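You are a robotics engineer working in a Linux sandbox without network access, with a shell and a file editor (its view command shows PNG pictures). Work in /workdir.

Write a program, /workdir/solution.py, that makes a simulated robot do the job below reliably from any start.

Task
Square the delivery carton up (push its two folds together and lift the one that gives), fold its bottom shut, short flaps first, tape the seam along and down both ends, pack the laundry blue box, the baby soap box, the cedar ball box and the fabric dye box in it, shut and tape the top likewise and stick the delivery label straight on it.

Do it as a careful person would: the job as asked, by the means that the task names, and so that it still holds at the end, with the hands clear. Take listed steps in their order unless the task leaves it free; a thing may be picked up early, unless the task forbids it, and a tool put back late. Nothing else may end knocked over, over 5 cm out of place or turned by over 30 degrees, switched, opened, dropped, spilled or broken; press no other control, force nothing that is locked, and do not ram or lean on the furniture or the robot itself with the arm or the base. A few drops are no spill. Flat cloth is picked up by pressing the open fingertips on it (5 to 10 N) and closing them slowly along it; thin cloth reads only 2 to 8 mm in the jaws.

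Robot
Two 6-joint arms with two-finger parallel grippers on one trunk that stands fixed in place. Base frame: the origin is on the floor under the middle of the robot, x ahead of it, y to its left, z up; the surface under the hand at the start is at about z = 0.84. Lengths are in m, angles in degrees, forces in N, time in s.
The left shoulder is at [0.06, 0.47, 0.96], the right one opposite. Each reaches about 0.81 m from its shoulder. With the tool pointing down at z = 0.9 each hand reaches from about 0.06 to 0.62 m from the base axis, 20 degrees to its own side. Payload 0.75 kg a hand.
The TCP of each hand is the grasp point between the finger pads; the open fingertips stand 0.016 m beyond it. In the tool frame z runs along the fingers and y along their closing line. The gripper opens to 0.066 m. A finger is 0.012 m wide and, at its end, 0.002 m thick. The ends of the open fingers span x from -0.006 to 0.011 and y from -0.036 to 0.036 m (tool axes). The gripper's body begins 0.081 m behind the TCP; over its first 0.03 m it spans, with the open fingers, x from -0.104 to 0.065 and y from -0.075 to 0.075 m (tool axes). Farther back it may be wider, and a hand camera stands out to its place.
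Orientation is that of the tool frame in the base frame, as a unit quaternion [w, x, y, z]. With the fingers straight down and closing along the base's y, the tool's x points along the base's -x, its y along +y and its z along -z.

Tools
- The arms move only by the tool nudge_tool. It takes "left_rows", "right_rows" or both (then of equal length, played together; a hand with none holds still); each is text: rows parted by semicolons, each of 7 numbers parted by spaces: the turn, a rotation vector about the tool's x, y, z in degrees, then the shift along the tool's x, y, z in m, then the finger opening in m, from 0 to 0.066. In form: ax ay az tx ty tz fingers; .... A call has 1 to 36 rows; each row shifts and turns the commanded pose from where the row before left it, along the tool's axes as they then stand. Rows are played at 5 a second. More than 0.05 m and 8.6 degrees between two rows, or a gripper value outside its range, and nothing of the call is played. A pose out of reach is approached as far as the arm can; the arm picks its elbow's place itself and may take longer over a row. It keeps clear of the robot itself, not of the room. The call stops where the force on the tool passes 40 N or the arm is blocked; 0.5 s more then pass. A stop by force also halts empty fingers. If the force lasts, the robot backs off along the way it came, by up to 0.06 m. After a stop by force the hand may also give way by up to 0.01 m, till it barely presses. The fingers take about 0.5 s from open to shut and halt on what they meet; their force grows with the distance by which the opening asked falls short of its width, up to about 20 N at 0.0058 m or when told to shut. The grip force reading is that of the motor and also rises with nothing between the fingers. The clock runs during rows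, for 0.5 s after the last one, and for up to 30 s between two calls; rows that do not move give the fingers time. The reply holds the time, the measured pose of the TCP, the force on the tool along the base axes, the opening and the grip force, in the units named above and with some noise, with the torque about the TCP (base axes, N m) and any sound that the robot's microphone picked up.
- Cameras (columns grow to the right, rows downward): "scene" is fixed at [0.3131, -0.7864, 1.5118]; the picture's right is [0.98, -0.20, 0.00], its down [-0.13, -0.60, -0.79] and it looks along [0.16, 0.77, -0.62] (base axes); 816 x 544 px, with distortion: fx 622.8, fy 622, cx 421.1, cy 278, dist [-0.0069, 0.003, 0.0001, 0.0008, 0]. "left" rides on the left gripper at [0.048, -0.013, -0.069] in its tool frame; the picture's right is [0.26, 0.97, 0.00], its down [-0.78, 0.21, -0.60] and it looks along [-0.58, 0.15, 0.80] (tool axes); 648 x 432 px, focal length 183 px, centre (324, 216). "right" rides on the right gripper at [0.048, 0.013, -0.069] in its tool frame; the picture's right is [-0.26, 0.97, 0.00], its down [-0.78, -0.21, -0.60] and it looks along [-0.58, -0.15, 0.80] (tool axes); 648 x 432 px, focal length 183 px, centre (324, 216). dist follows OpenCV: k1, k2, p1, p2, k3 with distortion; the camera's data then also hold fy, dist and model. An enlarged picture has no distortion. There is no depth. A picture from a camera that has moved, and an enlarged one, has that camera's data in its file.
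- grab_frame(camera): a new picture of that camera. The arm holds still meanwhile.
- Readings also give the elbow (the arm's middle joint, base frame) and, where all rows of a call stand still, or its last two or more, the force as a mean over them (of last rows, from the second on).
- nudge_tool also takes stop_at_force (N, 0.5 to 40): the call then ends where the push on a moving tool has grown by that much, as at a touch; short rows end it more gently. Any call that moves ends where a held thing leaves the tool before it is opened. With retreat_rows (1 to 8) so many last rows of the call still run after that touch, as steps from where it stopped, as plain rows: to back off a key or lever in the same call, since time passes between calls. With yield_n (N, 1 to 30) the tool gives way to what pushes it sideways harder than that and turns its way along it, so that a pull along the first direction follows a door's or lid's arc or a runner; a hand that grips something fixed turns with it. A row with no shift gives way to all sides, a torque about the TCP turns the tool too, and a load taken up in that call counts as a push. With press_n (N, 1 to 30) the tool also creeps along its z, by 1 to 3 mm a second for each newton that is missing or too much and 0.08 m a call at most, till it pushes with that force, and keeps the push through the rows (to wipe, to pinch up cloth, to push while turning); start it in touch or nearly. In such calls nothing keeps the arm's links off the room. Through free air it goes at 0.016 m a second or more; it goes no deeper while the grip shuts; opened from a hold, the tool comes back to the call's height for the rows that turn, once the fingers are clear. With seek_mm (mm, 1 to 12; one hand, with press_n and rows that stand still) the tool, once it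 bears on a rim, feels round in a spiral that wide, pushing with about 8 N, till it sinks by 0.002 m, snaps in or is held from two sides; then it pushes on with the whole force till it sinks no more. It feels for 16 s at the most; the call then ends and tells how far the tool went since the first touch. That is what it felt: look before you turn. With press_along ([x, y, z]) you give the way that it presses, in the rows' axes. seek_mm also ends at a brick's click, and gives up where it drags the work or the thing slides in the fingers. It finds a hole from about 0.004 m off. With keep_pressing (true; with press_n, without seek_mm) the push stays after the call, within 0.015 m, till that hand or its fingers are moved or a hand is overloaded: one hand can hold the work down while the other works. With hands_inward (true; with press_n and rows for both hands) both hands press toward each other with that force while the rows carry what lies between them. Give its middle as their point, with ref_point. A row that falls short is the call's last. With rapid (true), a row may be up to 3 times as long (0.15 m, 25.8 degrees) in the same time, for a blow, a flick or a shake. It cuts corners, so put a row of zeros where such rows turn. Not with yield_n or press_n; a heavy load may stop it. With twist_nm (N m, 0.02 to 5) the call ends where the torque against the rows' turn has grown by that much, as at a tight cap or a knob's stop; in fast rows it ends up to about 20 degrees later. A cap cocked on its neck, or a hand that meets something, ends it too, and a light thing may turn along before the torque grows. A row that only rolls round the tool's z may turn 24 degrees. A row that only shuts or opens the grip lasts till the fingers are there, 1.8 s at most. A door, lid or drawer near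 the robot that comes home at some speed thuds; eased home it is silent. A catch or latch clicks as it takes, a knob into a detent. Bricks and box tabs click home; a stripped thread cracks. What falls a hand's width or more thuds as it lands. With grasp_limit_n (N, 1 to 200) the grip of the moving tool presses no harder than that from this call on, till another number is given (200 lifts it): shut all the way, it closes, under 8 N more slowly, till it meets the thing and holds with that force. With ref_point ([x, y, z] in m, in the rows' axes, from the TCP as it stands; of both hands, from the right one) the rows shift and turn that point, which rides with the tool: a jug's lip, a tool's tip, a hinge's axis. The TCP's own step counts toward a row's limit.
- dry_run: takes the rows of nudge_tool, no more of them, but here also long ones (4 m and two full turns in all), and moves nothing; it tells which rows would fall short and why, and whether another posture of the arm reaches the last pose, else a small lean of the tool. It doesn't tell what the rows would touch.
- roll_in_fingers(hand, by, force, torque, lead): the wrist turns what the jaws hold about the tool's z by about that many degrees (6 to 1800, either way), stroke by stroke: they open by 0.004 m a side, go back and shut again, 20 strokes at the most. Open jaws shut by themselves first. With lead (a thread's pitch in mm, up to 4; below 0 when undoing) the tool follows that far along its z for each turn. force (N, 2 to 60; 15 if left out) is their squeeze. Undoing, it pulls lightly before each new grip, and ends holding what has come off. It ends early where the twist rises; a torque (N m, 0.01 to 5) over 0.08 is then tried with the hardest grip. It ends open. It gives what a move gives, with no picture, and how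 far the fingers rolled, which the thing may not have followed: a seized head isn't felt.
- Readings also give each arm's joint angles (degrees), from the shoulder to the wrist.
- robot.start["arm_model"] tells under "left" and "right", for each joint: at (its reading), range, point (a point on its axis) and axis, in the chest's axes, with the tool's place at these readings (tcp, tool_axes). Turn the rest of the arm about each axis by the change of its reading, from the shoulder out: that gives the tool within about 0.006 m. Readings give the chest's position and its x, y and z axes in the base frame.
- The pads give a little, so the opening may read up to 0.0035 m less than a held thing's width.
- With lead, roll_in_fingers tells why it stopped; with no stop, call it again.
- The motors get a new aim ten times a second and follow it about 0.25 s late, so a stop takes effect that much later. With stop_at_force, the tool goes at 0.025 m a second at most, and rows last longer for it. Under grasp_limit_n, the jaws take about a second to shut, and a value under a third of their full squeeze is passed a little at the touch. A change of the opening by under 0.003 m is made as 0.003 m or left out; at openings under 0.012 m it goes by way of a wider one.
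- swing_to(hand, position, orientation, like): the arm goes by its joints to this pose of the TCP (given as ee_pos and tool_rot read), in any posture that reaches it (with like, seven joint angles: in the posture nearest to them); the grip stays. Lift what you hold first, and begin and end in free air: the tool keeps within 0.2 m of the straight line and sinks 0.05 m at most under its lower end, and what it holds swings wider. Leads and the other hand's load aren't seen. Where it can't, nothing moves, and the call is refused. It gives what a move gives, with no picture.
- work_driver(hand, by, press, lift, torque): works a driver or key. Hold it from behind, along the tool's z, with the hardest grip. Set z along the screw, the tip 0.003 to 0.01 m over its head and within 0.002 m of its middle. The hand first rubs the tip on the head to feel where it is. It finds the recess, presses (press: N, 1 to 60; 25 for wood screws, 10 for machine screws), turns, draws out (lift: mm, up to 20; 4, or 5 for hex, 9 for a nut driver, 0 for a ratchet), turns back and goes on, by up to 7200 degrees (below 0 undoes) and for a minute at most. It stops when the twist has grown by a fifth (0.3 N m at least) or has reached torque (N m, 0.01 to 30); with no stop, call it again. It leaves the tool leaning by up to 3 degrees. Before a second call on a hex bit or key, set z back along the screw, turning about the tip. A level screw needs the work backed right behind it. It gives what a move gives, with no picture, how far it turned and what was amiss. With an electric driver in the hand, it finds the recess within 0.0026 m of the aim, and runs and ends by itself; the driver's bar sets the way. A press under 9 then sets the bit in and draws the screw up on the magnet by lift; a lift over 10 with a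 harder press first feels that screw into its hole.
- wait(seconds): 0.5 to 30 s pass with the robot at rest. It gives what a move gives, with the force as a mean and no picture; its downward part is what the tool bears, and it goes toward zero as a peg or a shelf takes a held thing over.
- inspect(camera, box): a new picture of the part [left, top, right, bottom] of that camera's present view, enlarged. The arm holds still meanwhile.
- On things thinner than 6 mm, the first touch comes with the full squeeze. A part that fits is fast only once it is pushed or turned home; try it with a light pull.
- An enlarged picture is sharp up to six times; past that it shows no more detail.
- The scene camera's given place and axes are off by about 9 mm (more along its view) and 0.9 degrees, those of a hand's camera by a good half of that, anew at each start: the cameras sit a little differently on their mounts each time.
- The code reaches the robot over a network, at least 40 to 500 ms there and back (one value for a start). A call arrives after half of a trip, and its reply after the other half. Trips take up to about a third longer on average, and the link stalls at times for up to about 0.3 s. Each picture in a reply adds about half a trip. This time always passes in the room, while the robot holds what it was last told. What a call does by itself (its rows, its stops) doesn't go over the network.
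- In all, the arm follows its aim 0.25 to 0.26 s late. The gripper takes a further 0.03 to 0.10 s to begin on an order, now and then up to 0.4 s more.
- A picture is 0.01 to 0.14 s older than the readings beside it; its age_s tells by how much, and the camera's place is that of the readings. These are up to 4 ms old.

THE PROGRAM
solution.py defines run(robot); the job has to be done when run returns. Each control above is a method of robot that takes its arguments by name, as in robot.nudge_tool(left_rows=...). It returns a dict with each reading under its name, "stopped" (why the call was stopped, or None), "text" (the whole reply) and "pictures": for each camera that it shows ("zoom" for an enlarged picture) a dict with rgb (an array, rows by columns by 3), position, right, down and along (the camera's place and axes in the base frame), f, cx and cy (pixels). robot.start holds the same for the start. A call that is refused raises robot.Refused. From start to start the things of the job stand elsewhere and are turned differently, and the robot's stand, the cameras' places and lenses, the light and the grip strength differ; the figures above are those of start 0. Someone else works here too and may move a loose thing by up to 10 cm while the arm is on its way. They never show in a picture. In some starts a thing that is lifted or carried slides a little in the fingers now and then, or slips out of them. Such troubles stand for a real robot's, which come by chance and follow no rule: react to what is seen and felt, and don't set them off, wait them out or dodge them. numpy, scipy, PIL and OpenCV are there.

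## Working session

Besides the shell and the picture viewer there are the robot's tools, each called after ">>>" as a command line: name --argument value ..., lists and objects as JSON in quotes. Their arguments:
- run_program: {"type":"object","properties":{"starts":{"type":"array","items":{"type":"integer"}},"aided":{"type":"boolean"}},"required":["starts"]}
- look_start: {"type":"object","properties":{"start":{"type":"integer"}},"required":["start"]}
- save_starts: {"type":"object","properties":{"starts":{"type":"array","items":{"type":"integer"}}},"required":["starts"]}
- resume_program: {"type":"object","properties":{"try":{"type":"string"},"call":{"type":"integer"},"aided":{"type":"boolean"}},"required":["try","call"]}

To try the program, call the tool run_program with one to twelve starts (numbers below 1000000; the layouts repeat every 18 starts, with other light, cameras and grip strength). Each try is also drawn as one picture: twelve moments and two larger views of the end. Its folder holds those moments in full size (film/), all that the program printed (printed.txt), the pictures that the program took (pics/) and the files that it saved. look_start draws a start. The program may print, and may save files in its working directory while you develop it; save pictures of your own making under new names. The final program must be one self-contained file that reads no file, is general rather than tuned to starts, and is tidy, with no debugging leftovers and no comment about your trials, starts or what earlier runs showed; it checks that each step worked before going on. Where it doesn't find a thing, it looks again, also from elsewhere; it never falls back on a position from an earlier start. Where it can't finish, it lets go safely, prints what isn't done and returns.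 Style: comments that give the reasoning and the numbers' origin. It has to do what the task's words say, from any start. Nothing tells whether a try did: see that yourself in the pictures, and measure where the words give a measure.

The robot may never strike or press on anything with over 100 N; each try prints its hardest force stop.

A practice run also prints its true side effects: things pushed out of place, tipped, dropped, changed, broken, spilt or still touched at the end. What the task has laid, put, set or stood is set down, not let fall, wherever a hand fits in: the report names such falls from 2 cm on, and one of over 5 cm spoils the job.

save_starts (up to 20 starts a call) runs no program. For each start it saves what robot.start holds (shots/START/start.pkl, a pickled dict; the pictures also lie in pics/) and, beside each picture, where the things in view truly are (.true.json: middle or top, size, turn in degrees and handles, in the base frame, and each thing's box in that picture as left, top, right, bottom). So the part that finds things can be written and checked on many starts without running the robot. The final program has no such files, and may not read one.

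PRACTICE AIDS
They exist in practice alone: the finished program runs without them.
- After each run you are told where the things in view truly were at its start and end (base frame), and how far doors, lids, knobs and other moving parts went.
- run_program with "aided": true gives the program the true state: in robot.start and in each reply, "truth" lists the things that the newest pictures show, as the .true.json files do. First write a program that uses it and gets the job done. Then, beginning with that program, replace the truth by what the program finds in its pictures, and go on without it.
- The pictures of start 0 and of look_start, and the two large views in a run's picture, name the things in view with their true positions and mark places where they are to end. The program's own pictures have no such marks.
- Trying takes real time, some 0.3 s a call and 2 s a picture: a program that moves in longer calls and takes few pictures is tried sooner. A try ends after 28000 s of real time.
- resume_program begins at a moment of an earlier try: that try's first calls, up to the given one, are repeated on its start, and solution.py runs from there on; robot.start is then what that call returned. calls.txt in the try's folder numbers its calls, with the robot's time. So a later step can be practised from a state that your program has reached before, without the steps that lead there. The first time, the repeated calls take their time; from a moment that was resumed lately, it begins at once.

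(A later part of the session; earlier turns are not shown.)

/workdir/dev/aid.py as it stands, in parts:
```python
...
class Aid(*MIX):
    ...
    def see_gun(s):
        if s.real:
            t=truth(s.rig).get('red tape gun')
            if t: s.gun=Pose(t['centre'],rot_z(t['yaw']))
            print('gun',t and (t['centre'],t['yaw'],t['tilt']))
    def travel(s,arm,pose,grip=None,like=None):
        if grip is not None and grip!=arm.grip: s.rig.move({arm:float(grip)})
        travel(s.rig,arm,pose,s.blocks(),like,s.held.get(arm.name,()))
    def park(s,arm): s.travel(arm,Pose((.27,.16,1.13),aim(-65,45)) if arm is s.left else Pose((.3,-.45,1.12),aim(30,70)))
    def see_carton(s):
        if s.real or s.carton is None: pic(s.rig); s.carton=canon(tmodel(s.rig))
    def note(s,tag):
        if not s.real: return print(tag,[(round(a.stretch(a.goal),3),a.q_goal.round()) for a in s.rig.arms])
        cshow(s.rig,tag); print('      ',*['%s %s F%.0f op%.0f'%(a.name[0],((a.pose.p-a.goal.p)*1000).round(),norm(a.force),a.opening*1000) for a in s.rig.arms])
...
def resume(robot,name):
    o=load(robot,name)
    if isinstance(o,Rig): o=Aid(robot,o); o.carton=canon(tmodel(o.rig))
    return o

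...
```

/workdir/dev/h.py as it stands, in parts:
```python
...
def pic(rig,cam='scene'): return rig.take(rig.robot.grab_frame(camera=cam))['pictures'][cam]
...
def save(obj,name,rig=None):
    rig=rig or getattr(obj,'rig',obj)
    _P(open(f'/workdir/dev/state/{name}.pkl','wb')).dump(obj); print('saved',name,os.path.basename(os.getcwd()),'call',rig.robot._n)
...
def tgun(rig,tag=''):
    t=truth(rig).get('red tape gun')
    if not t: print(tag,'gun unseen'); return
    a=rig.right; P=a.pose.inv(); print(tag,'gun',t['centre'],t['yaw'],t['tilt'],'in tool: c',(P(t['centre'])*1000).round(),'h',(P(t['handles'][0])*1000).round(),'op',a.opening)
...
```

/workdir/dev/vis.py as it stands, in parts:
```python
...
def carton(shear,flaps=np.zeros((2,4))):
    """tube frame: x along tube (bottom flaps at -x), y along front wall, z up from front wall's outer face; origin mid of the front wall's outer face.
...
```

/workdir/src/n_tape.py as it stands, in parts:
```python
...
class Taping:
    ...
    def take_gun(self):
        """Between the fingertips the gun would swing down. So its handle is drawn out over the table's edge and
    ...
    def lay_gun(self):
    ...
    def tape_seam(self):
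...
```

```bash
cd /workdir && cat src/c_things.py src/d_ways.py src/m_close.py src/n_tape.py
```

```text
from b_arm import *
# ---------------------------------------------------------------- the things

TABLE = 0.84
CARD = 0.0035
LONG, WIDE, FLAP = 0.22, 0.15, 0.076  # the carton inside, and the length of its flaps
HINGE = (0.0505, 0.0467)  # the long and the short flaps' creases, from the middle of the walls
END, SIDE, LID = LONG / 2 + CARD, WIDE / 2 + CARD, HINGE[0] + CARD / 2  # half the shut carton's outside
BOTTOM, TOP = 0, 1
FAR, RIGHT, NEAR, LEFT = range(4)  # the walls, as the carton stands before the robot


class Carton:
    """Four walls and eight flaps. Its axes: x along the seam, z from bottom to top, from the middle of the walls.

    Walls count round from the one that starts on the table. `shear` is 2 degrees flat and 90 square;
    a flap is at 0 in line with its wall and at 90 shut."""

    def __init__(self, pose, shear=2.0, flaps=None):
        self.pose, self.shear = pose, shear
        self.flaps = np.zeros((2, 4)) if flaps is None else np.array(flaps, float)

    def walls(self):
        """Per wall: the middle of its card, its direction, its outward normal and its length."""
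        side = vec(-cosd(self.shear), sind(self.shear), 0) * WIDE
        corners = [LONG / 2 * X - side / 2, -LONG / 2 * X - side / 2, -LONG / 2 * X + side / 2, LONG / 2 * X + side / 2]
        for a, b in zip(corners, corners[1:] + corners[:1]):
            along = unit(b - a)
            out = vec(-along[1], along[0], 0)
            yield (a + b) / 2 + out * CARD / 2, along, out, norm(b - a)

    def blocks(self):
        """Per wall three blocks: the wall, its bottom flap and its top flap."""
        parts = []
        for i, (middle, along, out, length) in enumerate(self.walls()):
            parts.append(block(middle, (length, CARD, 2 * HINGE[i % 2]), np.column_stack([along, out, Z])))
            for end, up in ((BOTTOM, -Z), (TOP, Z)):
                c, s = cosd(self.flaps[end, i]), sind(self.flaps[end, i])
                parts.append(block(middle + up * HINGE[i % 2] + (up * c - out * s) * FLAP / 2,
                                   (length - 2 * CARD, CARD, FLAP),
                                   np.column_stack([along, out * c + up * s, up * c - out * s])))
        return self.pose(np.array(parts))

    def flap(self, wall, angle):
        """The axes of an upper flap at that angle: along its crease, out to its edge, out of its outer face."""
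        middle, along, out, _ = list(self.walls())[wall]
        c, s = cosd(angle), sind(angle)
        return self.pose * Pose(middle + Z * HINGE[wall % 2], np.column_stack([along, Z * c - out * s, out * c + Z * s]))

    def touch(self, wall, angle, along, radius, R, opening, face=1):
        """The tool's pose with the fingers just touching an upper flap, on its outer (1) or inner (-1) face."""
        flap = self.flap(wall, angle)
        pose = tip(flap((along, radius, 0)), R)
        points = (flap.inv() * pose)(finger_points(opening, 5))
        over = (np.abs(points[:, 0]) < (LONG, WIDE)[wall % 2] / 2 - CARD) & (np.abs(points[:, 1] - FLAP / 2) < FLAP / 2)
        return pose + flap.R[:, 2] * face * (CARD / 2 - (points[over, 2] * face).min())

    @property
    def seam(self):
        return heading(self.pose.R[:, 0])


# The tape gun's axes: x from the handle to the nose, y toward the roll, from the middle of its outline.
ROLLER, ROLLER_RADIUS = vec(0.141, -0.0495, 0), 0.0125
ROLL, ROLL_RADIUS = vec(0.035, 0.0085, 0), 0.054
HANDLE = vec(-0.072, -0.0165, 0)  # where it is held
GUN_BLOCKS = np.array([span((-0.153, -0.02), (-0.028, -0.005), (-0.015, 0.015)),
                       span((-0.019, 0.089), (-0.046, 0.063), (-0.03, 0.03)),
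                       span((0.089, 0.154), (-0.062, -0.01), (-0.03, 0.03))])
from c_things import *
# ---------------------------------------------------------------- ways through the room


def gap_to(arm, q, blocks, held=()):
    """How near the arm, and the points it holds (tool axes), come to any of the blocks."""
    joints, tool = arm.frames(q)
    elbow, wrist = joints[2][0], joints[4][0]
    near = blocks[distances(np.array([tool.p, wrist, (elbow + wrist) / 2]), blocks).min(1) < (0.35 if len(held) else 0.2)]
    if not len(near):
        return 0.06
    hand = arm.points(tool) if not len(held) else np.concatenate([arm.points(tool), tool(held)])
    # The forearm and the wrist count as a chain of balls.
    chain = np.concatenate([np.linspace(elbow, wrist, 9), np.linspace(wrist, tool.ahead(-0.13).p, 3)])
    radius = np.r_[[0.05], [0.035] * 5, [0.05] * 4, 0.04, 0.035]
    return min(distances(hand, near).min(), (distances(chain, near) - radius).min(), 0.06)


def find_way(arm, start, end, blocks, held=(), clear=0.025):
    """Joint postures from start to end, such that the straight joint moves between them are free."""
    ends = [(q, arm.forward(q), min(clear, gap_to(arm, q, blocks, held) - 0.003)) for q in (start, end)]
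    reach = vec(0.6, 0.6, 0.45, 0.2, 0.22, 0.11) * math.pi / 180  # how far a degree of each joint moves the hand

    def free(a, b):
        count = 2 + int(np.abs(a - b) @ reach / 0.02)
        for k in sorted(range(1, count), key=lambda k: -(k & -k)):
            q = a + (b - a) * k / count
            need = min([clear] + [gap + 0.15 * (np.abs(q - at) @ reach) for at, _, gap in ends])
            if gap_to(arm, q, blocks, held) < need:
                return False
        # swing_to refuses a way that strays 0.2 m from the straight line or sinks 0.05 m under its ends.
        p, r = arm.forward(a).p, arm.forward(b).p
        between = [(k, arm.forward(a + (b - a) * k).p) for k in (0.25, 0.5, 0.75)]
        return all(norm(m - p - (r - p) * k) < 0.17 and m[2] > min(p[2], r[2]) - 0.035 for k, m in between)

    if free(start, end):
        return [end]
    # Postures drawn back and up from each end, then ever more scattered ones, are tried as stations.
    random = np.random.default_rng(0)
    trees = [[(start, [])], [(end, [])]]
    for attempt in range(400):
        side = attempt % 2
        root, path = trees[side][random.integers(len(trees[side])) if attempt > 12 else 0]
        pose = arm.forward(root)
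        if attempt < 12:
            back, up = ((0.06, 0.06), (0, 0.1), (0.1, 0), (0.1, 0.15), (0, 0.22), (0.2, 0.2))[attempt // 2]
            q = arm.posture(pose.ahead(-back) + up * Z, root)
        else:
            q = arm.posture(pose + random.normal(0, 0.07, 3) + 0.05 * Z, root)
            if q is not None and attempt % 4 > 1:
                q = q + (trees[1 - side][0][0] - q) * vec(1, 0, 0, 1, 1, 1) * random.random(6)
        if q is None or len(path) > 2 or gap_to(arm, q, blocks, held) < clear or not free(root, q):
            continue
        trees[side].append((q, path + [q]))
        for other, rest in sorted(trees[1 - side], key=lambda node: len(node[1]))[:8]:
            if free(q, other):
                first, second = (path + [q], rest) if side == 0 else (rest, path + [q])
                return first + second[::-1] + [end]
    return None


def travel(rig, arm, pose, blocks, like=None, held=()):
    """Bring the hand to a pose in free air, round the blocks and the other arm."""
    other = rig.arms[arm is rig.left]
    blocks = np.concatenate([blocks, other.solid(other.q)])
    postures = arm.postures(pose, 2.0)
    if like is not None:
        postures = sorted(postures, key=lambda q: np.abs(q - like).sum())[:1]
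    for end in sorted(postures, key=lambda q: np.abs(q - arm.q).sum()):
        way = find_way(arm, arm.q, end, blocks, held)
        if way:
            for q in way:
                rig.swing(arm, q)
            return
    raise Trouble(f'the {arm.name} hand has no free way to {pose.p.round(3)}')
from d_ways import *
# ---------------------------------------------------------------- shutting an end


def easiest(arm, ways):
    """The first of these lists of poses that is within comfortable reach, or else the least stretched."""
    return min(ways, key=lambda way: max(REACH, *[arm.stretch(pose) for pose in way]))


def sweep(start, end):
    return np.linspace(start, end, 2 + int(abs(end - start) / 6))


def crease_force(bend):
    """A long crease takes about 7.5 N at 58 mm, once it is bent by 20 degrees; a short one two thirds of that."""
    return 7.5 * min(max(bend / 20, 0), 1)


class Closing:
    """Folds the flaps of the end that faces up."""

    def fold_short_flaps(self):
        # Both flaps are pushed at once, so the forces cancel; two fingertips on each keep the open tube square.
        carton, rig = self.carton, self.rig

        def at(arm, angle):
            wall = LEFT if arm is self.left else RIGHT
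            R = (aim(carton.seam - 180, np.interp(angle, (0, 90), (28, 37))) if arm is self.left
                 else aim(carton.seam, np.interp(angle, (0, 90), (12, 42))))
            pose = carton.touch(wall, angle, 0, np.interp(angle, (30, 100), (0.058, 0.05)), R, OPEN)
            return pose, -carton.flap(wall, angle).R[:, 2] * crease_force(angle) * 0.66

        for arm in (self.right, self.left):
            self.travel(arm, at(arm, -25)[0] + 0.02 * Z, OPEN)
        rig.move({arm: [arm.pressing(*at(arm, angle)) for angle in sweep(-25, 104)] for arm in rig.arms}, speed=0.08)
        self.note('short')
        self.dwell()
        rig.move({arm: [at(arm, angle)[0] for angle in sweep(100, 35)] for arm in rig.arms}, speed=0.1)
        rig.move({arm: arm.goal.ahead(-0.03) + 0.03 * Z for arm in rig.arms})
        carton.flaps[TOP, [LEFT, RIGHT]] = 66
        self.park(self.left)

    def dwell(self):
        """Card that is held bent for ten seconds keeps six tenths of the bend."""
        self.rig.take(self.robot.wait(seconds=10))

    def crease_short_flap(self, wall):
        """Bend a short flap far into the empty carton, so that it stays shut by itself.

        The right fingers go down astride the wall and close: the forces stay within the hand."""
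        carton, rig, right = self.carton, self.rig, self.right
        side = 1 if wall == LEFT else -1
        down = tip(carton.pose((side * (END - 0.006), -0.012, HINGE[1] - 0.023)), aim(carton.seam - 90, 80))
        self.travel(right, tip(down.ahead(TIP).p + 0.08 * Z, aim(carton.seam - 90, 72)), OPEN)
        rig.settle(right)
        rig.move({right: [down, 0.017]}, speed=0.06, hold=1)
        self.note('astride')
        self.dwell()
        rig.move({right: [OPEN, tip(down.ahead(TIP).p + 0.08 * Z, aim(carton.seam - 90, 72))]}, speed=0.08)
        carton.flaps[TOP, wall] = 89

    def long_flap(self, arm, angle, along, begin=None):
        """Where a hand is when it has pushed its long flap to that angle; with `begin`, leaning into the push."""
        carton = self.carton
        if arm is self.left:
            # The fingers are turned toward the flap by more than they taper, so that their tip is what touches.
            wall, R = FAR, aim(carton.seam - 204, np.interp(angle, (20, 90), (18, 31)))
            pose = carton.touch(FAR, angle, -along, 0.06, R, 0)
        else:
            wall, R = NEAR, aim(carton.seam - 90, np.interp(angle, (0, 90), (40, 55)))
            pose = carton.touch(NEAR, angle, along, np.interp(angle, (30, 90), (0.06, 0.05)), R, OPEN)
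        if begin is None:
            return pose
        return arm.pressing(pose, -carton.flap(wall, angle).R[:, 2] * crease_force(angle - begin))

    def long_flap_place(self, begin):
        """How far left of the middle the long flaps are pushed: as little as the left arm's reach allows."""
        return next((along for along in (0.03, 0.045, 0.06) if self.left.stretch(
            self.long_flap(self.left, min(begin - 15, 0), along)) < REACH), 0.072)

    def fold_long_flaps(self):
        carton, rig, left, right = self.carton, self.rig, self.left, self.right
        along = self.long_flap_place(0)
        for arm, grip in ((right, OPEN), (left, 0)):
            self.travel(arm, self.long_flap(arm, -18, along) + 0.02 * Z, grip)
        rig.move({arm: self.long_flap(arm, -18, along) for arm in rig.arms})
        rig.settle(*rig.arms)
        for a, b in ((-18, 15), (15, 45), (45, 92)):
            rig.move({arm: [self.long_flap(arm, angle, along, 0) for angle in sweep(a, b)] for arm in rig.arms}, speed=0.06)
            self.note(f'long {b}')
        self.dwell()
        rig.move({arm: [self.long_flap(arm, angle, along) for angle in sweep(85, 30)] for arm in rig.arms}, speed=0.1)
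        rig.move({arm: arm.goal.ahead(-0.04) + 0.02 * Z for arm in rig.arms})
        carton.flaps[TOP] = 54, 90, 54, 90
        self.park(self.left)
from m_close import *
# ---------------------------------------------------------------- taping


def gun_at(roller, seam, lean):
    """The gun with its roller at a point, for taping toward the heading `seam`; at lean 0 its handle is upright."""
    ahead = rot_z(seam) @ X
    x, y = -cosd(lean) * Z - sind(lean) * ahead, sind(lean) * Z - cosd(lean) * ahead
    R = np.column_stack([x, y, np.cross(x, y)])
    return Pose(roller - R @ ROLLER, R)


def twisted(gun, force, give):
    """The gun turned about the grip by `give` degrees per N m of its own weight and of a force on its roller."""
    grip, axis = gun(HANDLE), gun.R[:, 2]
    torque = np.cross(gun(ROLLER) - grip, force) + np.cross(gun((0.02, 0, 0)) - grip, -1.7 * Z)
    return gun.turned(give * axis * (axis @ torque), grip)


class Taping:
    """Takes the tape gun, tapes the seam that faces up, and lays the gun down."""

    def over_handle(self, gun, along, depth):
        """The right tool over the handle of the lying gun, its TCP that far below the handle's axis."""
        return Pose(gun((along, HANDLE[1], -depth)), aim(heading(gun.R[:, 0]), 90))

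    def slide_gun(self, goal):
        """Take the lying gun's handle between the fingertips and slide it over its board."""
        rig, right = self.rig, self.right
        start, end = (self.over_handle(gun, -0.052, 0.004) for gun in (self.gun, goal))
        self.travel(right, start + 0.07 * Z, OPEN, like=vec(0, 0, 90, 0, 90, 0))
        rig.settle(right)
        rig.move({right: start}, speed=0.06)
        rig.settle(right)
        rig.move({right: 0.0}, hold=2)
        rig.move({right: end}, speed=0.06)
        rig.move({right: [0.05, end + 0.07 * Z]})
        self.gun = goal

    def take_gun(self):
        """Between the fingertips the gun would swing down. So its handle is drawn out over the table's edge and
        taken at the fingers' roots, where it lies against the hand."""
        rig, right = self.rig, self.right
        short = self.gun(HANDLE)[0] - (self.table_edge - 0.022)
        if abs(short) > 0.006:
            self.slide_gun(self.gun - short * X)
            self.see_gun()
        deep = self.over_handle(self.gun, HANDLE[0], 0.053)
        self.travel(right, deep + 0.11 * Z, 0.05, like=vec(0, 0, 90, 0, 90, 0))
        rig.move({right: deep + 0.03 * Z}, speed=0.08)
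        rig.settle(right)
        rig.move({right: deep}, speed=0.04)
        rig.settle(right, tries=1)
        rig.move({right: 0.0}, hold=3)
        self.gun_in_hand = deep.inv() * self.gun
        self.gun_place, self.gun = self.gun, None
        right.load = (0.2, self.gun_in_hand((0.02, 0, 0)))
        self.held['right'] = self.gun_in_hand(edge_points(GUN_BLOCKS, 0.03))
        rig.move({right: deep + 0.12 * Z}, speed=0.06)

    def lay_gun(self):
        rig, right = self.rig, self.right
        deep = self.over_handle(self.gun_place, HANDLE[0], 0.053)
        self.travel(right, deep + 0.1 * Z, like=vec(0, 0, 90, 0, 90, 0))
        rig.move({right: deep + 0.025 * Z}, speed=0.08)
        rig.settle(right)
        rig.move({right: deep}, speed=0.03)
        right.load, self.held['right'], self.gun = None, (), self.gun_place
        rig.move({right: [0.05, deep + 0.11 * Z]}, speed=0.08)

    def hold_lid(self, along, dip=33):
        """The left fingers come down astride the seam and hold both long flaps shut."""
        carton, rig, left = self.carton, self.rig, self.left

        def at(angle):
            point = carton.flap(NEAR, angle)((along, 0.056, CARD / 2))
            _, half, z = carton.pose.inv()(point)
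            pose = tip(carton.pose((along, 0, z + 0.004)), aim(carton.seam - 180, dip))
            return left.pressing(pose, -Z * np.interp(angle, (52, 90), (0, 19))), min(OPEN, max(2 * half - 0.004, 0.03))

        self.travel(left, at(45)[0] + 0.025 * Z, OPEN)
        rig.settle(left)
        rig.move({left: [at(angle) for angle in sweep(50, 90)]}, speed=0.06, hold=1)

    def roller(self, x, z, facing, lean, force):
        """The right tool's pose with the roller pressing on the carton at (x, z) of its seam's plane.

        `facing` is the surface's direction: -90 the right wall, 0 the lid, 90 the left wall. The gun twists about
        the grip by 8 degrees per N m, wrist and pads together, and the arm gives by 1 mm for 0.8 N."""
        carton = self.carton
        normal = carton.pose.R @ vec(sind(facing), 0, cosd(facing))
        gun = gun_at(carton.pose((x, 0, z)) + normal * ROLLER_RADIUS, carton.seam, lean)
        return twisted(gun, normal * force, -8) * self.gun_in_hand.inv() - normal * force / 800

    def over_the_top(self, start, end):
        """Postures from one call of `roller` to another, across the place where the wrist is straight.

        Keeping the gun upright there would spin the forearm into its stop. So the forearm's roll goes evenly from
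        the one value to the other, and the gun may lean sideways meanwhile; its roller stays where it should be."""
        right, ahead = self.right, self.carton.pose.R[:, 0]
        first, last = (min(right.postures(self.roller(*end_)), key=lambda q: abs(q[3] - 90), default=None)
                       for end_ in (start, end))
        if first is None or last is None:
            raise Trouble('the gun cannot be brought round the first edge')
        point, postures = self.gun_in_hand(ROLLER), []
        for share in np.linspace(0, 1, 2 + int((end[3] - start[3]) / 7)):
            wanted, q = self.roller(*(vec(*start) + share * (vec(*end) - start))), first + share * (last - first)

            def miss(change):
                pose = right.forward(q + np.insert(change, 3, 0))
                spin = turn_of(pose.R @ wanted.R.T)
                clear = unit(Z - ahead) * 0.025 * math.radians(norm(spin))  # a roller that leans dips one rim
                return [*(pose(point) - wanted(point) - clear) * 1000, spin[2], spin @ np.cross(Z, ahead)]

            postures.append(q + np.insert(least_squares(miss, np.zeros(5)).x, 3, 0))
        return postures

    def roll(self, *stations, speed=0.05, tries=4):
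        """Move the roller through stations, steering it by the joints' readings.

        The force readings are all friction. How hard the roller presses shows in how far the soft arm is held
        back; at the first station it goes deeper till that is right, and it keeps correcting from there."""
        right, carton = self.right, self.carton
        for index, (x, z, facing, lean, force) in enumerate(stations):
            normal = carton.pose.R @ vec(sind(facing), 0, cosd(facing))
            for _ in range(tries if index == 0 else 1):
                self.rig.move({right: self.roller(x, z, facing, lean, force) + self.steer}, speed=speed)
                is_at, sent_to = ((pose * self.gun_in_hand)(ROLLER) for pose in (right.pose, right.goal))
                miss = (carton.pose((x, 0, z)) + normal * ROLLER_RADIUS
                        - twisted(right.pose * self.gun_in_hand, normal * force, 3)(ROLLER))
                if force:
                    sunk = miss @ normal
                    lever = np.cross(is_at - right.pose.p, normal) @ right.pose.R[:, 2]
                    lacking = force * (1 / 800 + math.radians(4.9) * lever ** 2) - (is_at - sent_to) @ normal
                    miss = miss - normal * (sunk + (lacking if sunk < 0.008 else 0))
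                self.steer = np.clip(self.steer + 0.7 * miss, -0.02, 0.02)
                self.look((x, z, is_at, miss))
                if norm(miss) < 0.003:
                    break

    def tape_seam(self):
        carton, rig, left, right = self.carton, self.rig, self.left, self.right
        tail = LID - 0.054
        self.steer = np.zeros(3)
        self.hold_lid(0.055)
        ready = self.roller(-END - 0.05, LID + 0.01, -90, -48, 0)
        self.travel(right, ready, like=vec(0, 0, 90, 90, 60, 110))
        self.see_gun_in_hand()
        self.roll((-END - 0.01, tail, -90, -55, 0))
        self.roll(*[(-END, z, -90, -55, 6.5) for z in (tail, LID - 0.03, LID - 0.009)], speed=0.04)
        start, end = (-END - 0.002, LID, -70, -35, 0), (-END + 0.006, LID + 0.005, 0, 30, 0)
        rig.move({right: self.roller(*start)}, speed=0.06)
        rig.follow({right: self.over_the_top(start, end)})
        self.steer = np.zeros(3)
        self.roll(end)
        self.roll(*[(x, LID, 0, lean, 5) for x, lean in ((-END + 0.008, 30), (-0.07, 21), (-0.03, 12))], tries=2)
        # The tape holds the flaps now. The left hand makes way and holds the carton beside the tape,
        # because the tape's pull would tip it over.
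        beside = tip(carton.pose((0.075, -0.06, LID + 0.003)), aim(carton.seam - 228, 33))
        rig.move({left: [left.pose + carton.pose.R @ vec(0.02, 0, 0.012), (beside + 0.02 * Z, 0.0)]}, speed=0.08)
        rig.settle(left)
        rig.move({left: [beside, left.pressing(beside, -14 * Z)]}, speed=0.05)
        self.roll(*[(x, LID, 0, lean, 5) for x, lean in ((0.015, 18), (0.06, 24), (END - 0.007, 30))], tries=1)
        self.steer = np.zeros(3)
        self.roll((END, LID + 0.005, 15, 50, 0), (END + 0.004, LID + 0.003, 55, 75, 0), tries=1)
        # Pressed end on, the gun swings between the jaws till its roll lies against the hand's camera block.
        # It is aimed as it will then lie, so that the swing brings the roller under the tape.
        held = self.gun_in_hand
        play = math.degrees(math.asin(held.R[2, 0])) + 6.5 + 430 * (held(HANDLE)[2] + 0.0535)
        self.gun_in_hand = held.turned(-play * Y, vec(0.013, 0, -0.04))
        self.roll((END + 0.006, LID - 0.008, 90, 85, 0))
        self.roll(*[(END, z, 90, 85, 5.5) for z in (LID - 0.016, LID - 0.006, LID - 0.03, tail)], speed=0.03)
        rig.move({right: self.roller(END, tail, 90, 85, 0) + carton.pose.R @ vec(0.055, 0.07, 0)}, speed=0.08)
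        self.look((0, 0, X, X * 0))
        rig.move({left: [beside + 0.015 * Z, beside + carton.pose.R @ vec(0.06, -0.02, 0.04)]})
        carton.flaps[TOP] = 90
```

```bash
cd /workdir && cat dev/h.py dev/aid.py dev/dry.py; cat runs/073_start0/solution.py; head -40 runs/073_start0/printed.txt
```

```text
import sys,pickle,os,json,glob,time
sys.path.insert(0,'/workdir/src')
for _m in sorted(glob.glob('/workdir/src/[a-z]_*.py')): exec('from %s import *'%os.path.basename(_m)[:-3])
np.set_printoptions(precision=3,suppress=True,linewidth=170)
def truth(rig): return {t['name'].replace('delivery ',''):t for t in rig.reply.get('truth') or []}
def show(rig,tag,*arms):
    for a in arms or rig.arms:
        print(f'{tag} n={rig.robot._n} {a.name[0]} p={a.pose.p} err={((a.pose.p-a.goal.p)*1000).round(1)} F={a.force.round(0)} op={a.opening}'.replace('  ',' '))
def tcarton(rig,tag=''):
    T=truth(rig); o=[]
    for k,t in T.items():
        if k.startswith('carton') and 'now' in t: o.append(''.join(w[0] for w in k.split()[1:])+'=%.0f'%t['now'])
    c=T.get('carton'); i=T.get('carton inside')
    print(tag,'carton',c and (c['centre'],c['yaw'],c['tilt']),'in',i and (i['top'],i['yaw']),' '.join(sorted(o)))
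def tthing(rig,name,tag=''):
    t=truth(rig).get(name); print(tag,name,t and [t.get(k) for k in('centre','yaw','tilt','handles','size')])
def pic(rig,cam='scene'): return rig.take(rig.robot.grab_frame(camera=cam))['pictures'][cam]
def zoomat(rig,P,half=80,cam='scene',ref=None):
    ref=ref or rig.scene_pic; d=np.asarray(P)-ref['position']; z=d@ref['along']
    u,v=ref['cx']+ref['f']*(d@ref['right'])/z,ref['cy']+ref['f']*(d@ref['down'])/z; H,W=ref['rgb'].shape[:2]
    u=np.clip(u,half*1.5,W-half*1.5); v=np.clip(v,half,H-half)
    return rig.take(rig.robot.inspect(camera=cam,box=[int(u-half*1.5),int(v-half),int(u+half*1.5),int(v+half)]))['pictures']['zoom']
class _P(pickle.Pickler):
    def persistent_id(s,o): return 'robot' if type(o).__name__=='Robot' else None
def save(obj,name,rig=None):
    rig=rig or getattr(obj,'rig',obj)
    _P(open(f'/workdir/dev/state/{name}.pkl','wb')).dump(obj); print('saved',name,os.path.basename(os.getcwd()),'call',rig.robot._n)
def load(robot,name):
    u=type('U',(pickle.Unpickler,),{'persistent_load':lambda s,k:robot})(open(f'/workdir/dev/state/{name}.pkl','rb')); obj=u.load()
    if robot is not None: getattr(obj,'rig',obj).take(robot.start)
    return obj
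def loadpic(path):
    d=json.load(open(path.replace('.png','.json'))); d={k:(np.array(v) if isinstance(v,list) else v) for k,v in d.items()}
    d['rgb']=cv2.imread(path)[:,:,::-1].copy(); return d
def rig0(robot):
    rig=Rig(robot); rig.scene_pic=robot.start['pictures']['scene']
    rig.left.error=vec(1.61,-.87,.7,-5.06,.1,.64); rig.right.error=vec(.57,-.93,1.17,-.99,-1.71,-1.75); rig.take(robot.start)
    for a in rig.arms: rig.adopt(a)
    return rig
def tgun(rig,tag=''):
    t=truth(rig).get('red tape gun')
    if not t: print(tag,'gun unseen'); return
    a=rig.right; P=a.pose.inv(); print(tag,'gun',t['centre'],t['yaw'],t['tilt'],'in tool: c',(P(t['centre'])*1000).round(),'h',(P(t['handles'][0])*1000).round(),'op',a.opening)
def gun_in_tool(rig):
    t=truth(rig)['red tape gun']; P=rig.right.pose.inv(); c=P(t['centre']); h=P(t['handles'][0])
    u=unit(c-h-.0165*Y); w=unit(np.cross(u,Y)); return Pose(c,np.column_stack([u,np.cross(w,u),w]))
def gun_at(p,saz,lam):
    s=rot_z(saz)@X; u=-cosd(lam)*Z-sind(lam)*s; v=-cosd(lam)*s+sind(lam)*Z; R=np.column_stack([u,v,np.cross(u,v)])
    return Pose(np.asarray(p)-R@ROLLER,R)
def tpose(rig):
    """carton frame from truth: x toward left wall, y toward back wall, z toward top; origin = middle of the walls when square"""
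    T=truth(rig); F=vec(*T['carton']['centre']); I=vec(*T['carton inside']['top'])
    h=-unit(next(vec(*t['axis']) for k,t in T.items() if k.endswith('wall') and 'axis' in t))
    w=unit((I-F)-h*(h@(I-F))); return Pose(F+w*.0768,np.column_stack([np.cross(w,h),w,h]))
def tshow(rig,tag=''):
    T=truth(rig); o=[]
    for k,t in T.items():
        if k.startswith('carton') and 'now' in t: o.append(''.join(w[0] for w in k.split()[1:])+'=%.0f'%t['now'])
    try: C=tpose(rig); s=f'C={C.p} seam={heading(C.R[:,0]):.0f} h={C.R[:,2].round(2)}'
    except Exception as e: s='?'
    print(tag,f'n={rig.robot._n}',s,' '.join(sorted(o)))
def tmodel(rig,old=None):
    T=truth(rig); F=vec(*T['carton']['centre']); C=tpose(rig)
    g=lambda k,d: T.get('carton '+k,{}).get('now',d)
    s=g('left wall',g('right wall',180-g('back wall',180-(old.shear if old else 90))))
    fl=[[g(f'{w} {e} flap',old.flaps[j][i] if old else 0) for i,w in enumerate(('front','right','back','left'))] for j,e in enumerate(('bottom','top'))]
    return Carton(Pose(F+C.R@vec(-.075*cosd(s),.00175+.075*sind(s),0),C.R),s,fl)
ROOM0=np.array([span((.29,1.1),(-.9,.9),(.7,.84)),span((-.3,.2),(-.7,.7),(.7,.833)),span((.316,.656),(.029,.249),(.84,.851)),span((.33,.467),(.043,.23),(.84,.889)),
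   span((.51,.652),(.082,.202),(.84,.926)),block((.75,-.2,.96),(.02,.5,.34),rot_y(35)),span((.31,.65),(-.575,-.415),(.84,.851))])
GUN0=np.array([span((.31,.62),(-.54,-.40),(.85,.91))])
def room(c=None,gun=True): return np.concatenate([ROOM0]+([GUN0] if gun else [])+([c.blocks()] if c else []))
WN=('front','right','back','left')
def tmodel(rig,old=None):
    T=truth(rig); old=old or getattr(rig,'tc',None)
    g=lambda k,d: T.get('carton '+k,{}).get('now',d)
    s=g('left wall',g('right wall',180-g('back wall',180-(old.shear if old else 90))))
    fl=[[g(f'{w} {e} flap',old.flaps[j][i] if old else 0) for i,w in enumerate(WN)] for j,e in enumerate(('bottom','top'))]
    c=Carton(Pose(),s,fl); M=c.blocks().mean(1); A=[];B=[];U=[];V=[]; W=list(c.walls())
    for i,w in enumerate(WN):
        for j,n in enumerate((f'carton {w} wall' if i else 'carton',f'carton {w} bottom flap',f'carton {w} top flap')):
            if n in T:
                A.append(M[3*i+j]); B.append(T[n]['centre'])
                if 'axis' in T[n]: U.append(-Z if j==0 else W[i][1]*(-1 if j==1 else 1)); V.append(T[n]['axis'])
    if len(A)<2: return old
    A,B=np.array(A),np.array(B); H=(B-B.mean(0)).T@(A-A.mean(0))+np.array(V).T@np.array(U)*.002
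    u,_,vt=np.linalg.svd(H); Rr=u@np.diag([1,1,np.linalg.det(u@vt)])@vt
    c.pose=Pose(B.mean(0)-Rr@A.mean(0),Rr); c.res=np.abs(c.pose(A)-B).max(); rig.tc=c; return c
def tpose(rig): return tmodel(rig).pose
def tshow(rig,tag=''):
    c=tmodel(rig); C=c.pose
    print(tag,f'n={rig.robot._n} C={C.p} seam={heading(C.R[:,0]):.1f} h={C.R[:,2].round(2)} sh={c.shear:.0f} B={c.flaps[0].round()} T={c.flaps[1].round()}'.replace('. ',' '),'RES%.3f'%c.res if c.res>.003 else '')
def flap_point(c,i,end,ang,r,along=0):
    m,t,o,_=list(c.walls())[i]; up=Z if end else -Z
    return c.pose(m+t*along+up*HINGE[i%2]+(up*cosd(ang)-o*sind(ang))*r+(o*cosd(ang)+up*sind(ang))*CARD/2)
def best_aim(arm,stages,azs,dips,rolls,opening=0,top=4,smax=.585):
    """stages: list of (tip point, blocks for body, blocks for fingers)"""
    out=[]; F=finger_points(opening); F=F[F[:,2]<0]
    for az,dip,roll in itertools.product(azs,dips,rolls):
        Rr=aim(az,dip,roll); P=[tip(p,Rr) for p,_,_ in stages]
        if max(arm.stretch(p) for p in P)>smax: continue
        qs=arm.postures(P[0],8)
        qs=[q for q in qs if all((lambda r: r is not None and np.abs(r-q).max()<45 and abs(r[4])>12)(arm.posture(p,q)) for p in P)]
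        if not qs: continue
        gap=min(min(distances(p(arm.body),b).min(),distances(p(F),f).min()+.004) for p,(_,b,f) in zip(P,stages))
        out.append((round(float(gap),4),int(az),int(dip),int(roll),qs[0].round()))
    out.sort(key=lambda t:-t[0]); return out[:top]
def heard(rig): return [l for l in rig.reply.get('text','').split('\n') if l.startswith(('heard','stop','pressed'))]
def canon(c,s=120):
    """relabel so that z is up and x points to azimuth ~s"""
    P,sh,F=c.pose,c.shear,c.flaps.copy()
    if P.R[2,2]<0: P=P*Pose(R=np.diag([1.,-1,-1])); sh=180-sh; F=F[::-1][:,[2,1,0,3]]
    if P.R[:,0]@(rot_z(s)@X)<0: P=P*Pose(R=np.diag([-1.,-1,1])); F=F[:,[2,3,0,1]]
    return Carton(P,sh,F)
def cshow(rig,tag=''):
    c=canon(tmodel(rig)); C=c.pose
    print(tag,f'n={rig.robot._n} C={C.p} s={heading(C.R[:,0]):.1f} tilt={math.degrees(math.acos(min(1,C.R[2,2]))):.0f} sh={c.shear:.0f} up={c.flaps[1].round()} dn={c.flaps[0].round()}'.replace('. ',' '),*heard(rig)); return c
"""truth-fed stand-in for the perception while the motions are developed"""
from h import *
MIX=[v for k,v in list(globals().items()) if k in('Closing','Taping','Squaring','Packing','Labelling','Turning')]
class Aid(*MIX):
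    def __init__(s,robot,rig):
        s.robot,s.rig=robot,rig; s.left,s.right=rig.arms; s.room=ROOM0; s.extra={'gun':GUN0}; s.carton=None; s.held={}
    @property
    def real(s): return bool(s.robot.start)
    gun=Pose((.463,-.471,.88),rot_z(4)); table_edge=.27
    def blocks(s): return np.concatenate([s.room,s.carton.blocks()]+([s.gun(GUN_BLOCKS)] if s.gun else []))
    def see_gun(s):
        if s.real:
            t=truth(s.rig).get('red tape gun')
            if t: s.gun=Pose(t['centre'],rot_z(t['yaw']))
            print('gun',t and (t['centre'],t['yaw'],t['tilt']))
    def travel(s,arm,pose,grip=None,like=None):
        if grip is not None and grip!=arm.grip: s.rig.move({arm:float(grip)})
        travel(s.rig,arm,pose,s.blocks(),like,s.held.get(arm.name,()))
    def park(s,arm): s.travel(arm,Pose((.27,.16,1.13),aim(-65,45)) if arm is s.left else Pose((.3,-.45,1.12),aim(30,70)))
    def see_carton(s):
        if s.real or s.carton is None: pic(s.rig); s.carton=canon(tmodel(s.rig))
    def note(s,tag):
        if not s.real: return print(tag,[(round(a.stretch(a.goal),3),a.q_goal.round()) for a in s.rig.arms])
        cshow(s.rig,tag); print('      ',*['%s %s F%.0f op%.0f'%(a.name[0],((a.pose.p-a.goal.p)*1000).round(),norm(a.force),a.opening*1000) for a in s.rig.arms])
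    def see_gun_in_hand(s):
        if s.real: pic(s.rig); s.gun_in_hand=gun_in_tool(s.rig); print('gun tilt %.1f'%math.degrees(math.asin(s.gun_in_hand.R[2,0])),s.gun_in_hand.p)
    def look(s,tag):
        g=s.rig; R=s.right
        if not s.real: return print(tag,[(round(a.stretch(a.goal),3),a.q_goal.round()) for a in s.rig.arms],'gap %.0f'%(1000*gap_to(R,R.q,s.left.solid(s.left.q),s.held['right'])))
        G=s.gun_in_hand; c=canon(tmodel(g)); Gn=gun_in_tool(g) if 'red tape gun' in truth(g) else G; ro=c.pose.inv()((R.pose*Gn)(ROLLER))-vec(0,0,LID); d=s.carton.pose.inv()*c.pose
        mm=lambda v:(np.asarray(v)*1000).round().astype(int); Ci=s.carton.pose.inv()
        print(*mm((tag[0],tag[1]-LID)),'dC',mm(d.p),'ro',mm(ro),'rd',mm(Ci(tag[2])-LID*Z),'miss',mm(Ci.R@tag[3]),'st',mm(Ci.R@s.steer),'piv%.0f'%math.degrees(math.asin(Gn.R[2,0])),*[h[7:] for h in heard(g)])
def resume(robot,name):
    o=load(robot,name)
    if isinstance(o,Rig): o=Aid(robot,o); o.carton=canon(tmodel(o.rig))
    return o

LOG=[]
def logging(rig):
    take=rig.take
    def t(r):
        r=take(r)
        if 'left_torque' in r: LOG.append([(a.name,a.read.copy(),a.sent,a.told,vec(*r[a.name+'_contact_force']),vec(*r[a.name+'_torque'])) for a in rig.arms]); pickle.dump(LOG,open('log.pkl','wb'))
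        return r
    rig.take=t
"""kinematic dry run of solution.py from a saved state: catches reach errors; prints nothing of the program unless -v"""
import sys,io,contextlib,traceback; sys.path.insert(0,'/workdir/dev')
import h; from h import *
class Robot:
    _n=0; start={}
    class Refused(Exception): pass
    def __getattr__(s,k):
        if k.startswith('__'): raise AttributeError(k)
        def f(**kw):
            s._n+=1; return {'stopped':None,'text':'','pictures':{c:h._scene for c in('scene','left','right','zoom')},'dry':1}
        return f
h._scene=loadpic('/workdir/start0/pics/000_scene.png')
_take=Rig.take; last={}
def take(s,r):
    if 'left_ee_pos' in r: return _take(s,r)
    r=dict(r,truth=s.reply.get('truth')); s.reply=r
    for a in s.arms: a.q=a.q_goal; a.pose=a.goal; a.read=a.q-a.error; a.opening=a.grip
    last['g']=s; return r
Rig.take=take
_swing=Rig.swing
def swing(s,*a,**k): _swing(s,*a,**k); take(s,s.reply)
Rig.swing=swing
import aid
_init=aid.resume
def res(r,n): last['j']=_init(r,n); return last['j']
aid.resume=res
_play=Rig.play; _rows=Rig.rows
def rows(s,arm,*a):
    out=_rows(s,arm,*a); j=last.get('j')
    if j:
        o=s.arms[arm is s.left]; H=j.held.get(arm.name,()); B=o.solid(o.q_goal)
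        if o is s.right and len(j.held.get('right',())) and j.gun is None: B=np.concatenate([B,(o.goal*j.gun_in_hand)(GUN_BLOCKS)])
        m=last.setdefault('m',[1,1,1,0]); m[0]=min(m[0],gap_to(arm,arm.q_goal,B,H)); m[1]=min(m[1],gap_to(arm,arm.q_goal,j.room,H))
        m[2]=min(m[2],distances(arm.goal(arm.body),j.carton.blocks()).min()); m[3]=max(m[3],arm.stretch(arm.goal))
    return out
def play(s,*a):
    last['m']=[1,1,1,0]; out=_play(s,*a); m=last['m']
    if m[0]<.014 or m[1]<.008 or m[2]<.004 or m[3]>.57:
        f=[x for x in traceback.extract_stack() if 'b_arm' not in x.filename and 'dry' not in x.filename][-2:]
        print('NEAR',*['%s:%d'%(x.name,x.lineno) for x in f],'arms %.0f room %.0f carton %.0f stretch %.0f'%tuple(1000*x for x in m),file=sys.stderr)
    return out
Rig.rows=rows; Rig.play=play
h.save=aid.save=lambda *a,**k:None
h.pic=aid.pic=lambda *a,**k:h._scene
ns={}; buf=io.StringIO()
try:
    with contextlib.redirect_stdout(sys.stdout if '-v' in sys.argv else buf):
        exec(compile(open('/workdir/solution.py').read(),'solution.py','exec'),ns); ns['run'](Robot())
    print('dry ok')
except Exception as e:
    tb=[f for f in traceback.extract_tb(e.__traceback__)]
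    print('DRY FAIL',repr(e),[(f.filename.split('/')[-1],f.lineno) for f in tb[1:]])
    if last: print([a.q.round() for a in last['g'].arms])
import sys; sys.path.insert(0,'/workdir/dev')
from aid import *
def run(robot):
    j=resume(robot,'creased'); g=j.rig; L,R=g.arms; C0=j.carton.pose
    j.take_gun(); pic(g); tgun(g,'lifted'); print(j.gun_in_hand.p)
    j.tape_seam(); j.note("taped"); 
    j.travel(L,tip(C0((END+.09,-.12,LID+.03)),aim(-100,40,150))); pic(g,'left')
    j.park(L); j.lay_gun(); pic(g); j.see_gun(); j.park(R); j.see_carton(); save(j,"taped")
gun ([0.319, -0.471, 0.88], 4.0, 0)
lifted gun [0.309, -0.468, 0.93] 6.0 24 in tool: c [-63.  20.  14.] h [ 23.  -0. -24.] op 0.0211
[-0.072  0.017 -0.053]
gun tilt 14.3 [-0.066  0.024  0.003]
-124 -54 dC [ 1 -6  0] ro [-136    9  -57] rd [-136   -1  -58] miss [0 1 5] st [0 1 4] piv14
-124 -54 dC [ 1 -6  0] ro [-134   11  -54] rd [-134    1  -57] miss [-1 -1  4] st [-1  0  6] piv14
-124 -54 dC [ 1 -6  0] ro [-137    8  -50] rd [-137    0  -52] miss [ 2  0 -1] st [ 0 -1  5] piv14
-114 -54 dC [ 1 -6  0] ro [-127    7  -52] rd [-122   -1  -42] miss [-1  1 -5] st [0 0 2] piv14 rip
-114 -54 dC [ 1 -6  0] ro [-126    6  -54] rd [-121   -1  -42] miss [ 0  1 -6] st [ 0  1 -2] piv14
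-114 -54 dC [ 1 -6  0] ro [-127    6  -59] rd [-120    0  -45] miss [ 1  0 -2] st [ 0  1 -4] piv15
-114 -30 dC [ 1 -6  0] ro [-127    7  -44] rd [-119    3  -29] miss [ 1 -3  6] st [ 1 -1  1] piv15
-114 -9 dC [ 1 -6  0] ro [-128    5  -26] rd [-117   -1   -5] miss [2 1 2] st [3 0 2] piv15
-108 5 dC [ 1 -6  0] ro [-99  -2  12] rd [-109   -2   17] miss [0 2 1] st [0 1 1] piv16
-106 0 dC [ 1 -6  0] ro [-99  -2  13] rd [-104   -2   14] miss [1 2 2] st [1 3 2] piv15 snap, rip
-106 0 dC [ 1 -4  0] ro [-99  -2  13] rd [-102    0   14] miss [0 0 0] st [1 3 2] piv16
-70 0 dC [ 1 -4  0] ro [-67   0  13] rd [-72   2  13] miss [ 3 -2 -2] st [3 1 1] piv15 rip
-30 0 dC [ 1 -4  0] ro [-26  -2  12] rd [-30  -1  12] miss [ 1  1 -1] st [4 2 0] piv15 rip
15 0 dC [ 1 -4  0] ro [23 -2 12] rd [15 -2 14] miss [1 2 1] st [4 3 1] piv15 rip
60 0 dC [ 1 -4  0] ro [70  0 12] rd [63  0 14] miss [0 0 1] st [4 3 2] piv15 rip, rip
106 0 dC [ 1 -4  0] ro [140  -6  -6] rd [121   4   0] miss [-11  -4   0] st [-4  1  2] piv17 rip
114 5 dC [ 1 -4  0] ro [133  -5  -1] rd [118   3  12] miss [-2 -3  6] st [-2 -2  5] piv17
118 3 dC [ 1 -4  0] ro [136  -9 -10] rd [127  -1   9] miss [0 1 3] st [-2 -1  7] piv17
120 -8 dC [ 1 -4  0] ro [ 178 -103  -24] rd [131   2  -7] miss [ 1 -2  0] st [-1 -2  7] piv5 snap
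114 -16 dC [ 1 -4  0] ro [ 164 -106  -27] rd [116  -2  -7] miss [ 0  2 -5] st [-1  0  3] piv5
114 -16 dC [ 1 -4  0] ro [ 163 -106  -26] rd [114  -1  -7] miss [ 0  1 -5] st [-1  1  0] piv5
114 -16 dC [ 1 -4  0] ro [ 165 -102  -32] rd [116   2 -12] miss [ 0 -2  0] st [-1 -1  0] piv5
114 -6 dC [ 1 -4  0] ro [ 165 -101  -24] rd [118   1  -3] miss [-5 -1  1] st [-4 -1  1] piv4
114 -30 dC [ 1 -4  0] ro [ 162 -106  -44] rd [114  -3 -23] miss [ 0  3 -3] st [-4  0 -1] piv5
114 -54 dC [ 1 -4  0] ro [ 161 -104  -70] rd [112   0 -49] miss [ 0  0 -1] st [-4  0 -1] piv5
0 -52 dC [ 1 -4  0] ro [231 -32 -77] rd [ -194  -626 -1018] miss [0 0 0] st [-4  0 -1] piv5
taped n=62 C=[ 0.378 -0.186  0.966] s=124.8 tilt=0 sh=93 up=[90 90 90 90.] dn=[ 1  1 -1 -0.]
       l [ 0. -2.  1.] F17 op0 r [ 0. -0. -5.] F13 op20
gun ([0.324, -0.469, 0.88], 4.0, 0)
saved taped 073_start0 call 79
```

```bash
cd /workdir && head -12 runs/072_start0/printed.txt; echo; head -8 runs/070_start0/printed.txt; echo; diff runs/072_start0/solution.py runs/073_start0/solution.py; sed -n 95,125p runs/073_start0/calls.txt | cut -c1-200; ls runs/073_start0/pics | head -20
```

```text
gun ([0.32, -0.471, 0.88], 4.0, 0)
lifted gun [0.318, -0.47, 0.998] 4.0 1 in tool: c [-72.  18. -56.] h [ 22.  -0. -56.] op 0.0114
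[-0.072  0.016 -0.053]
gun tilt 0.6 [-0.072  0.021 -0.053]
-124 -54 dC [0 0 0] ro [-136   -3  -60] rd [-136    0  -59] miss [1 0 6] st [1 0 4] piv1
-124 -54 dC [0 0 0] ro [-135   -1  -56] rd [-135    0  -56] miss [0 0 3] st [0 0 6] piv1
-114 -54 dC [2 1 1] ro [-127   -3  -50] rd [-123   -2  -43] miss [-2  2 -4] st [-1  1  3] piv1 rip
-114 -54 dC [2 1 1] ro [-128    1  -52] rd [-123    2  -44] miss [ 0 -2 -3] st [-1 -1  1] piv1
-114 -54 dC [1 0 1] ro [-127    2  -55] rd [-124    2  -47] miss [-1 -2  0] st [-2 -2  1] piv0
-114 -30 dC [1 0 1] ro [-127    0  -33] rd [-123    0  -26] miss [0 0 3] st [-2 -2  3] piv1 rip
-114 -9 dC [2 0 1] ro [-128   -3  -13] rd [-122   -3   -2] miss [1 3 0] st [-1  0  3] piv1 rip
-108 5 dC [0 0 0] ro [-108   -1   14] rd [-109    1   14] miss [ 0 -1  4] st [ 0 -1  3] piv1

gun ([0.32, -0.472, 0.88], 4.0, 0)
lifted gun [0.32, -0.471, 0.999] 5.0 1 in tool: c [-74.  18. -55.] h [ 19.  -0. -56.] op 0.0114
[-0.072  0.016 -0.053]
gun tilt 0.9 [-0.074  0.021 -0.052]
-126 -54 dC [0 0 0] [0 0 0] ro [-138   -2  -57] tw0 as2 lack-1 deep0 piv0.8 beta-0.0
-120 -54 dC [0 0 0] [0 0 0] ro [-132    2  -58] tw1 as1 lack-1 deep0 piv0.8 beta-0.5
-114 -54 dC [2 0 2] [0 1 0] ro [-127   -1  -54] tw-0 as1 lack-2 deep-1 piv1.0 beta1.1
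-114 -35 dC [3 0 3] [0 2 0] ro [-127    1  -42] tw-1 as1 lack2 deep-0 piv0.6 beta0.1 rip

95 193.3 s nudge_tool
96 195.0 s swing_to
97 195.1 s grab_frame
98 197.3 s swing_to
99 198.5 s swing_to
100 199.3 s nudge_tool
101 201.1 s nudge_tool
102 201.9 s nudge_tool
103 202.7 s nudge_tool
104 203.4 s nudge_tool
105 205.4 s nudge_tool
106 208.6 s nudge_tool
107 210.6 s nudge_tool
108 211.5 s swing_to
109 213.1 s nudge_tool
110 213.9 s nudge_tool
111 214.7 s nudge_tool
112 215.4 s nudge_tool
113 216.8 s nudge_tool
114 217.6 s nudge_tool
115 219.8 s nudge_tool
116 222.4 s nudge_tool
117 222.5 s grab_frame
118 224.1 s nudge_tool
119 226.1 s swing_to
120 227.1 s swing_to
121 228.0 s nudge_tool
122 228.8 s nudge_tool
123 229.6 s nudge_tool
124 235.2 s nudge_tool
125 239.1 s swing_to
126_scene.json
126_scene.png
148_scene.json
148_scene.png
158_scene.json
158_scene.png
195_left.json
195_left.png
210_scene.json
210_scene.png
212_scene.json
212_scene.png
```

```bash
cd /workdir
sed -i 's/play = math.degrees(math.asin(held.R\[2, 0\])) + 6.5 + 430 \* (held(HANDLE)\[2\] + 0.0535)/play = np.clip(math.degrees(math.asin(held.R[2, 0])) + 6.5 + 430 * (held(HANDLE)[2] + 0.0535), 0, 10)/' src/n_tape.py
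for v in "0.075, -0.06, LID + 0.003)), aim(carton.seam - 228, 33" "0.06, -0.06, LID + 0.003)), aim(carton.seam - 228, 33" "0.075, -0.06, LID + 0.003)), aim(carton.seam - 236, 30" "0.085, -0.064, LID + 0.003)), aim(carton.seam - 236, 26"; do cp src/n_tape.py /tmp/n.bak; sed -i "s/0.075, -0.06, LID + 0.003)), aim(carton.seam - 228, 33/$v/" src/n_tape.py; echo "$v"; python3 dev/dry.py 2>&1 | tail -8; cp /tmp/n.bak src/n_tape.py; done
```

```text
0.075, -0.06, LID + 0.003)), aim(carton.seam - 228, 33
NEAR tape_seam:171 roll:127 arms 11 room 60 carton 112 stretch 491
NEAR tape_seam:172 roll:127 arms 7 room 60 carton 97 stretch 475
NEAR tape_seam:172 roll:127 arms 3 room 60 carton 91 stretch 464
NEAR tape_seam:172 roll:127 arms 3 room 60 carton 92 stretch 463
NEAR tape_seam:172 roll:127 arms 2 room 60 carton 91 stretch 463
NEAR tape_seam:172 roll:127 arms 2 room 60 carton 90 stretch 458
NEAR run:8 lay_gun:67 arms 60 room -1 carton 138 stretch 208
dry ok
0.06, -0.06, LID + 0.003)), aim(carton.seam - 228, 33
NEAR tape_seam:172 roll:127 arms 8 room 60 carton 97 stretch 475
NEAR tape_seam:172 roll:127 arms 10 room 60 carton 91 stretch 464
NEAR tape_seam:172 roll:127 arms 8 room 60 carton 92 stretch 463
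NEAR tape_seam:172 roll:127 arms 7 room 60 carton 91 stretch 463
NEAR tape_seam:172 roll:127 arms 8 room 60 carton 90 stretch 458
NEAR run:6 tape_seam:175 arms 60 room 60 carton 42 stretch 582
NEAR run:8 lay_gun:67 arms 60 room -1 carton 138 stretch 208
dry ok
0.075, -0.06, LID + 0.003)), aim(carton.seam - 236, 30
NEAR tape_seam:172 roll:127 arms 10 room 60 carton 97 stretch 475
NEAR tape_seam:172 roll:127 arms 6 room 60 carton 91 stretch 464
NEAR tape_seam:172 roll:127 arms 5 room 60 carton 92 stretch 463
NEAR tape_seam:172 roll:127 arms 5 room 60 carton 91 stretch 463
NEAR tape_seam:172 roll:127 arms 4 room 60 carton 90 stretch 458
NEAR run:6 tape_seam:175 arms 60 room 60 carton 53 stretch 584
NEAR run:8 lay_gun:67 arms 60 room -1 carton 138 stretch 208
dry ok
0.085, -0.064, LID + 0.003)), aim(carton.seam - 236, 26
NEAR tape_seam:145 hold_lid:83 arms 60 room 60 carton 3 stretch 551
NEAR tape_seam:172 roll:127 arms 9 room 60 carton 97 stretch 475
NEAR tape_seam:172 roll:127 arms 7 room 60 carton 91 stretch 464
NEAR tape_seam:172 roll:127 arms 9 room 60 carton 92 stretch 463
NEAR tape_seam:172 roll:127 arms 4 room 60 carton 91 stretch 463
NEAR tape_seam:172 roll:127 arms 4 room 60 carton 90 stretch 458
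NEAR run:8 lay_gun:67 arms 60 room -1 carton 138 stretch 208
dry ok
```

```bash
cd /workdir && sed -i "s/0.075, -0.06, LID + 0.003)), aim(carton.seam - 228, 33/0.066, -0.06, LID + 0.003)), aim(carton.seam - 228, 33/" src/n_tape.py && cat > solution.py <<'E'
import sys; sys.path.insert(0,'/workdir/dev')
from aid import *
def run(robot):
    j=resume(robot,'creased'); g=j.rig; L,R=g.arms; C0=j.carton.pose
    j.take_gun(); pic(g); tgun(g,'lifted'); print(j.gun_in_hand.p)
    if R.opening>.015: return
    j.tape_seam(); j.note("taped"); 
    j.travel(L,tip(C0((END+.09,-.12,LID+.03)),aim(-100,40,150))); pic(g,'left')
    j.park(L); j.lay_gun(); pic(g); j.see_gun(); j.park(R); j.see_carton(); save(j,"taped")
E
python3 dev/dry.py 2>&1 | tail -3
```

```text
NEAR run:7 tape_seam:175 arms 60 room 60 carton 46 stretch 576
NEAR run:9 lay_gun:67 arms 60 room -1 carton 138 stretch 208
dry ok
```

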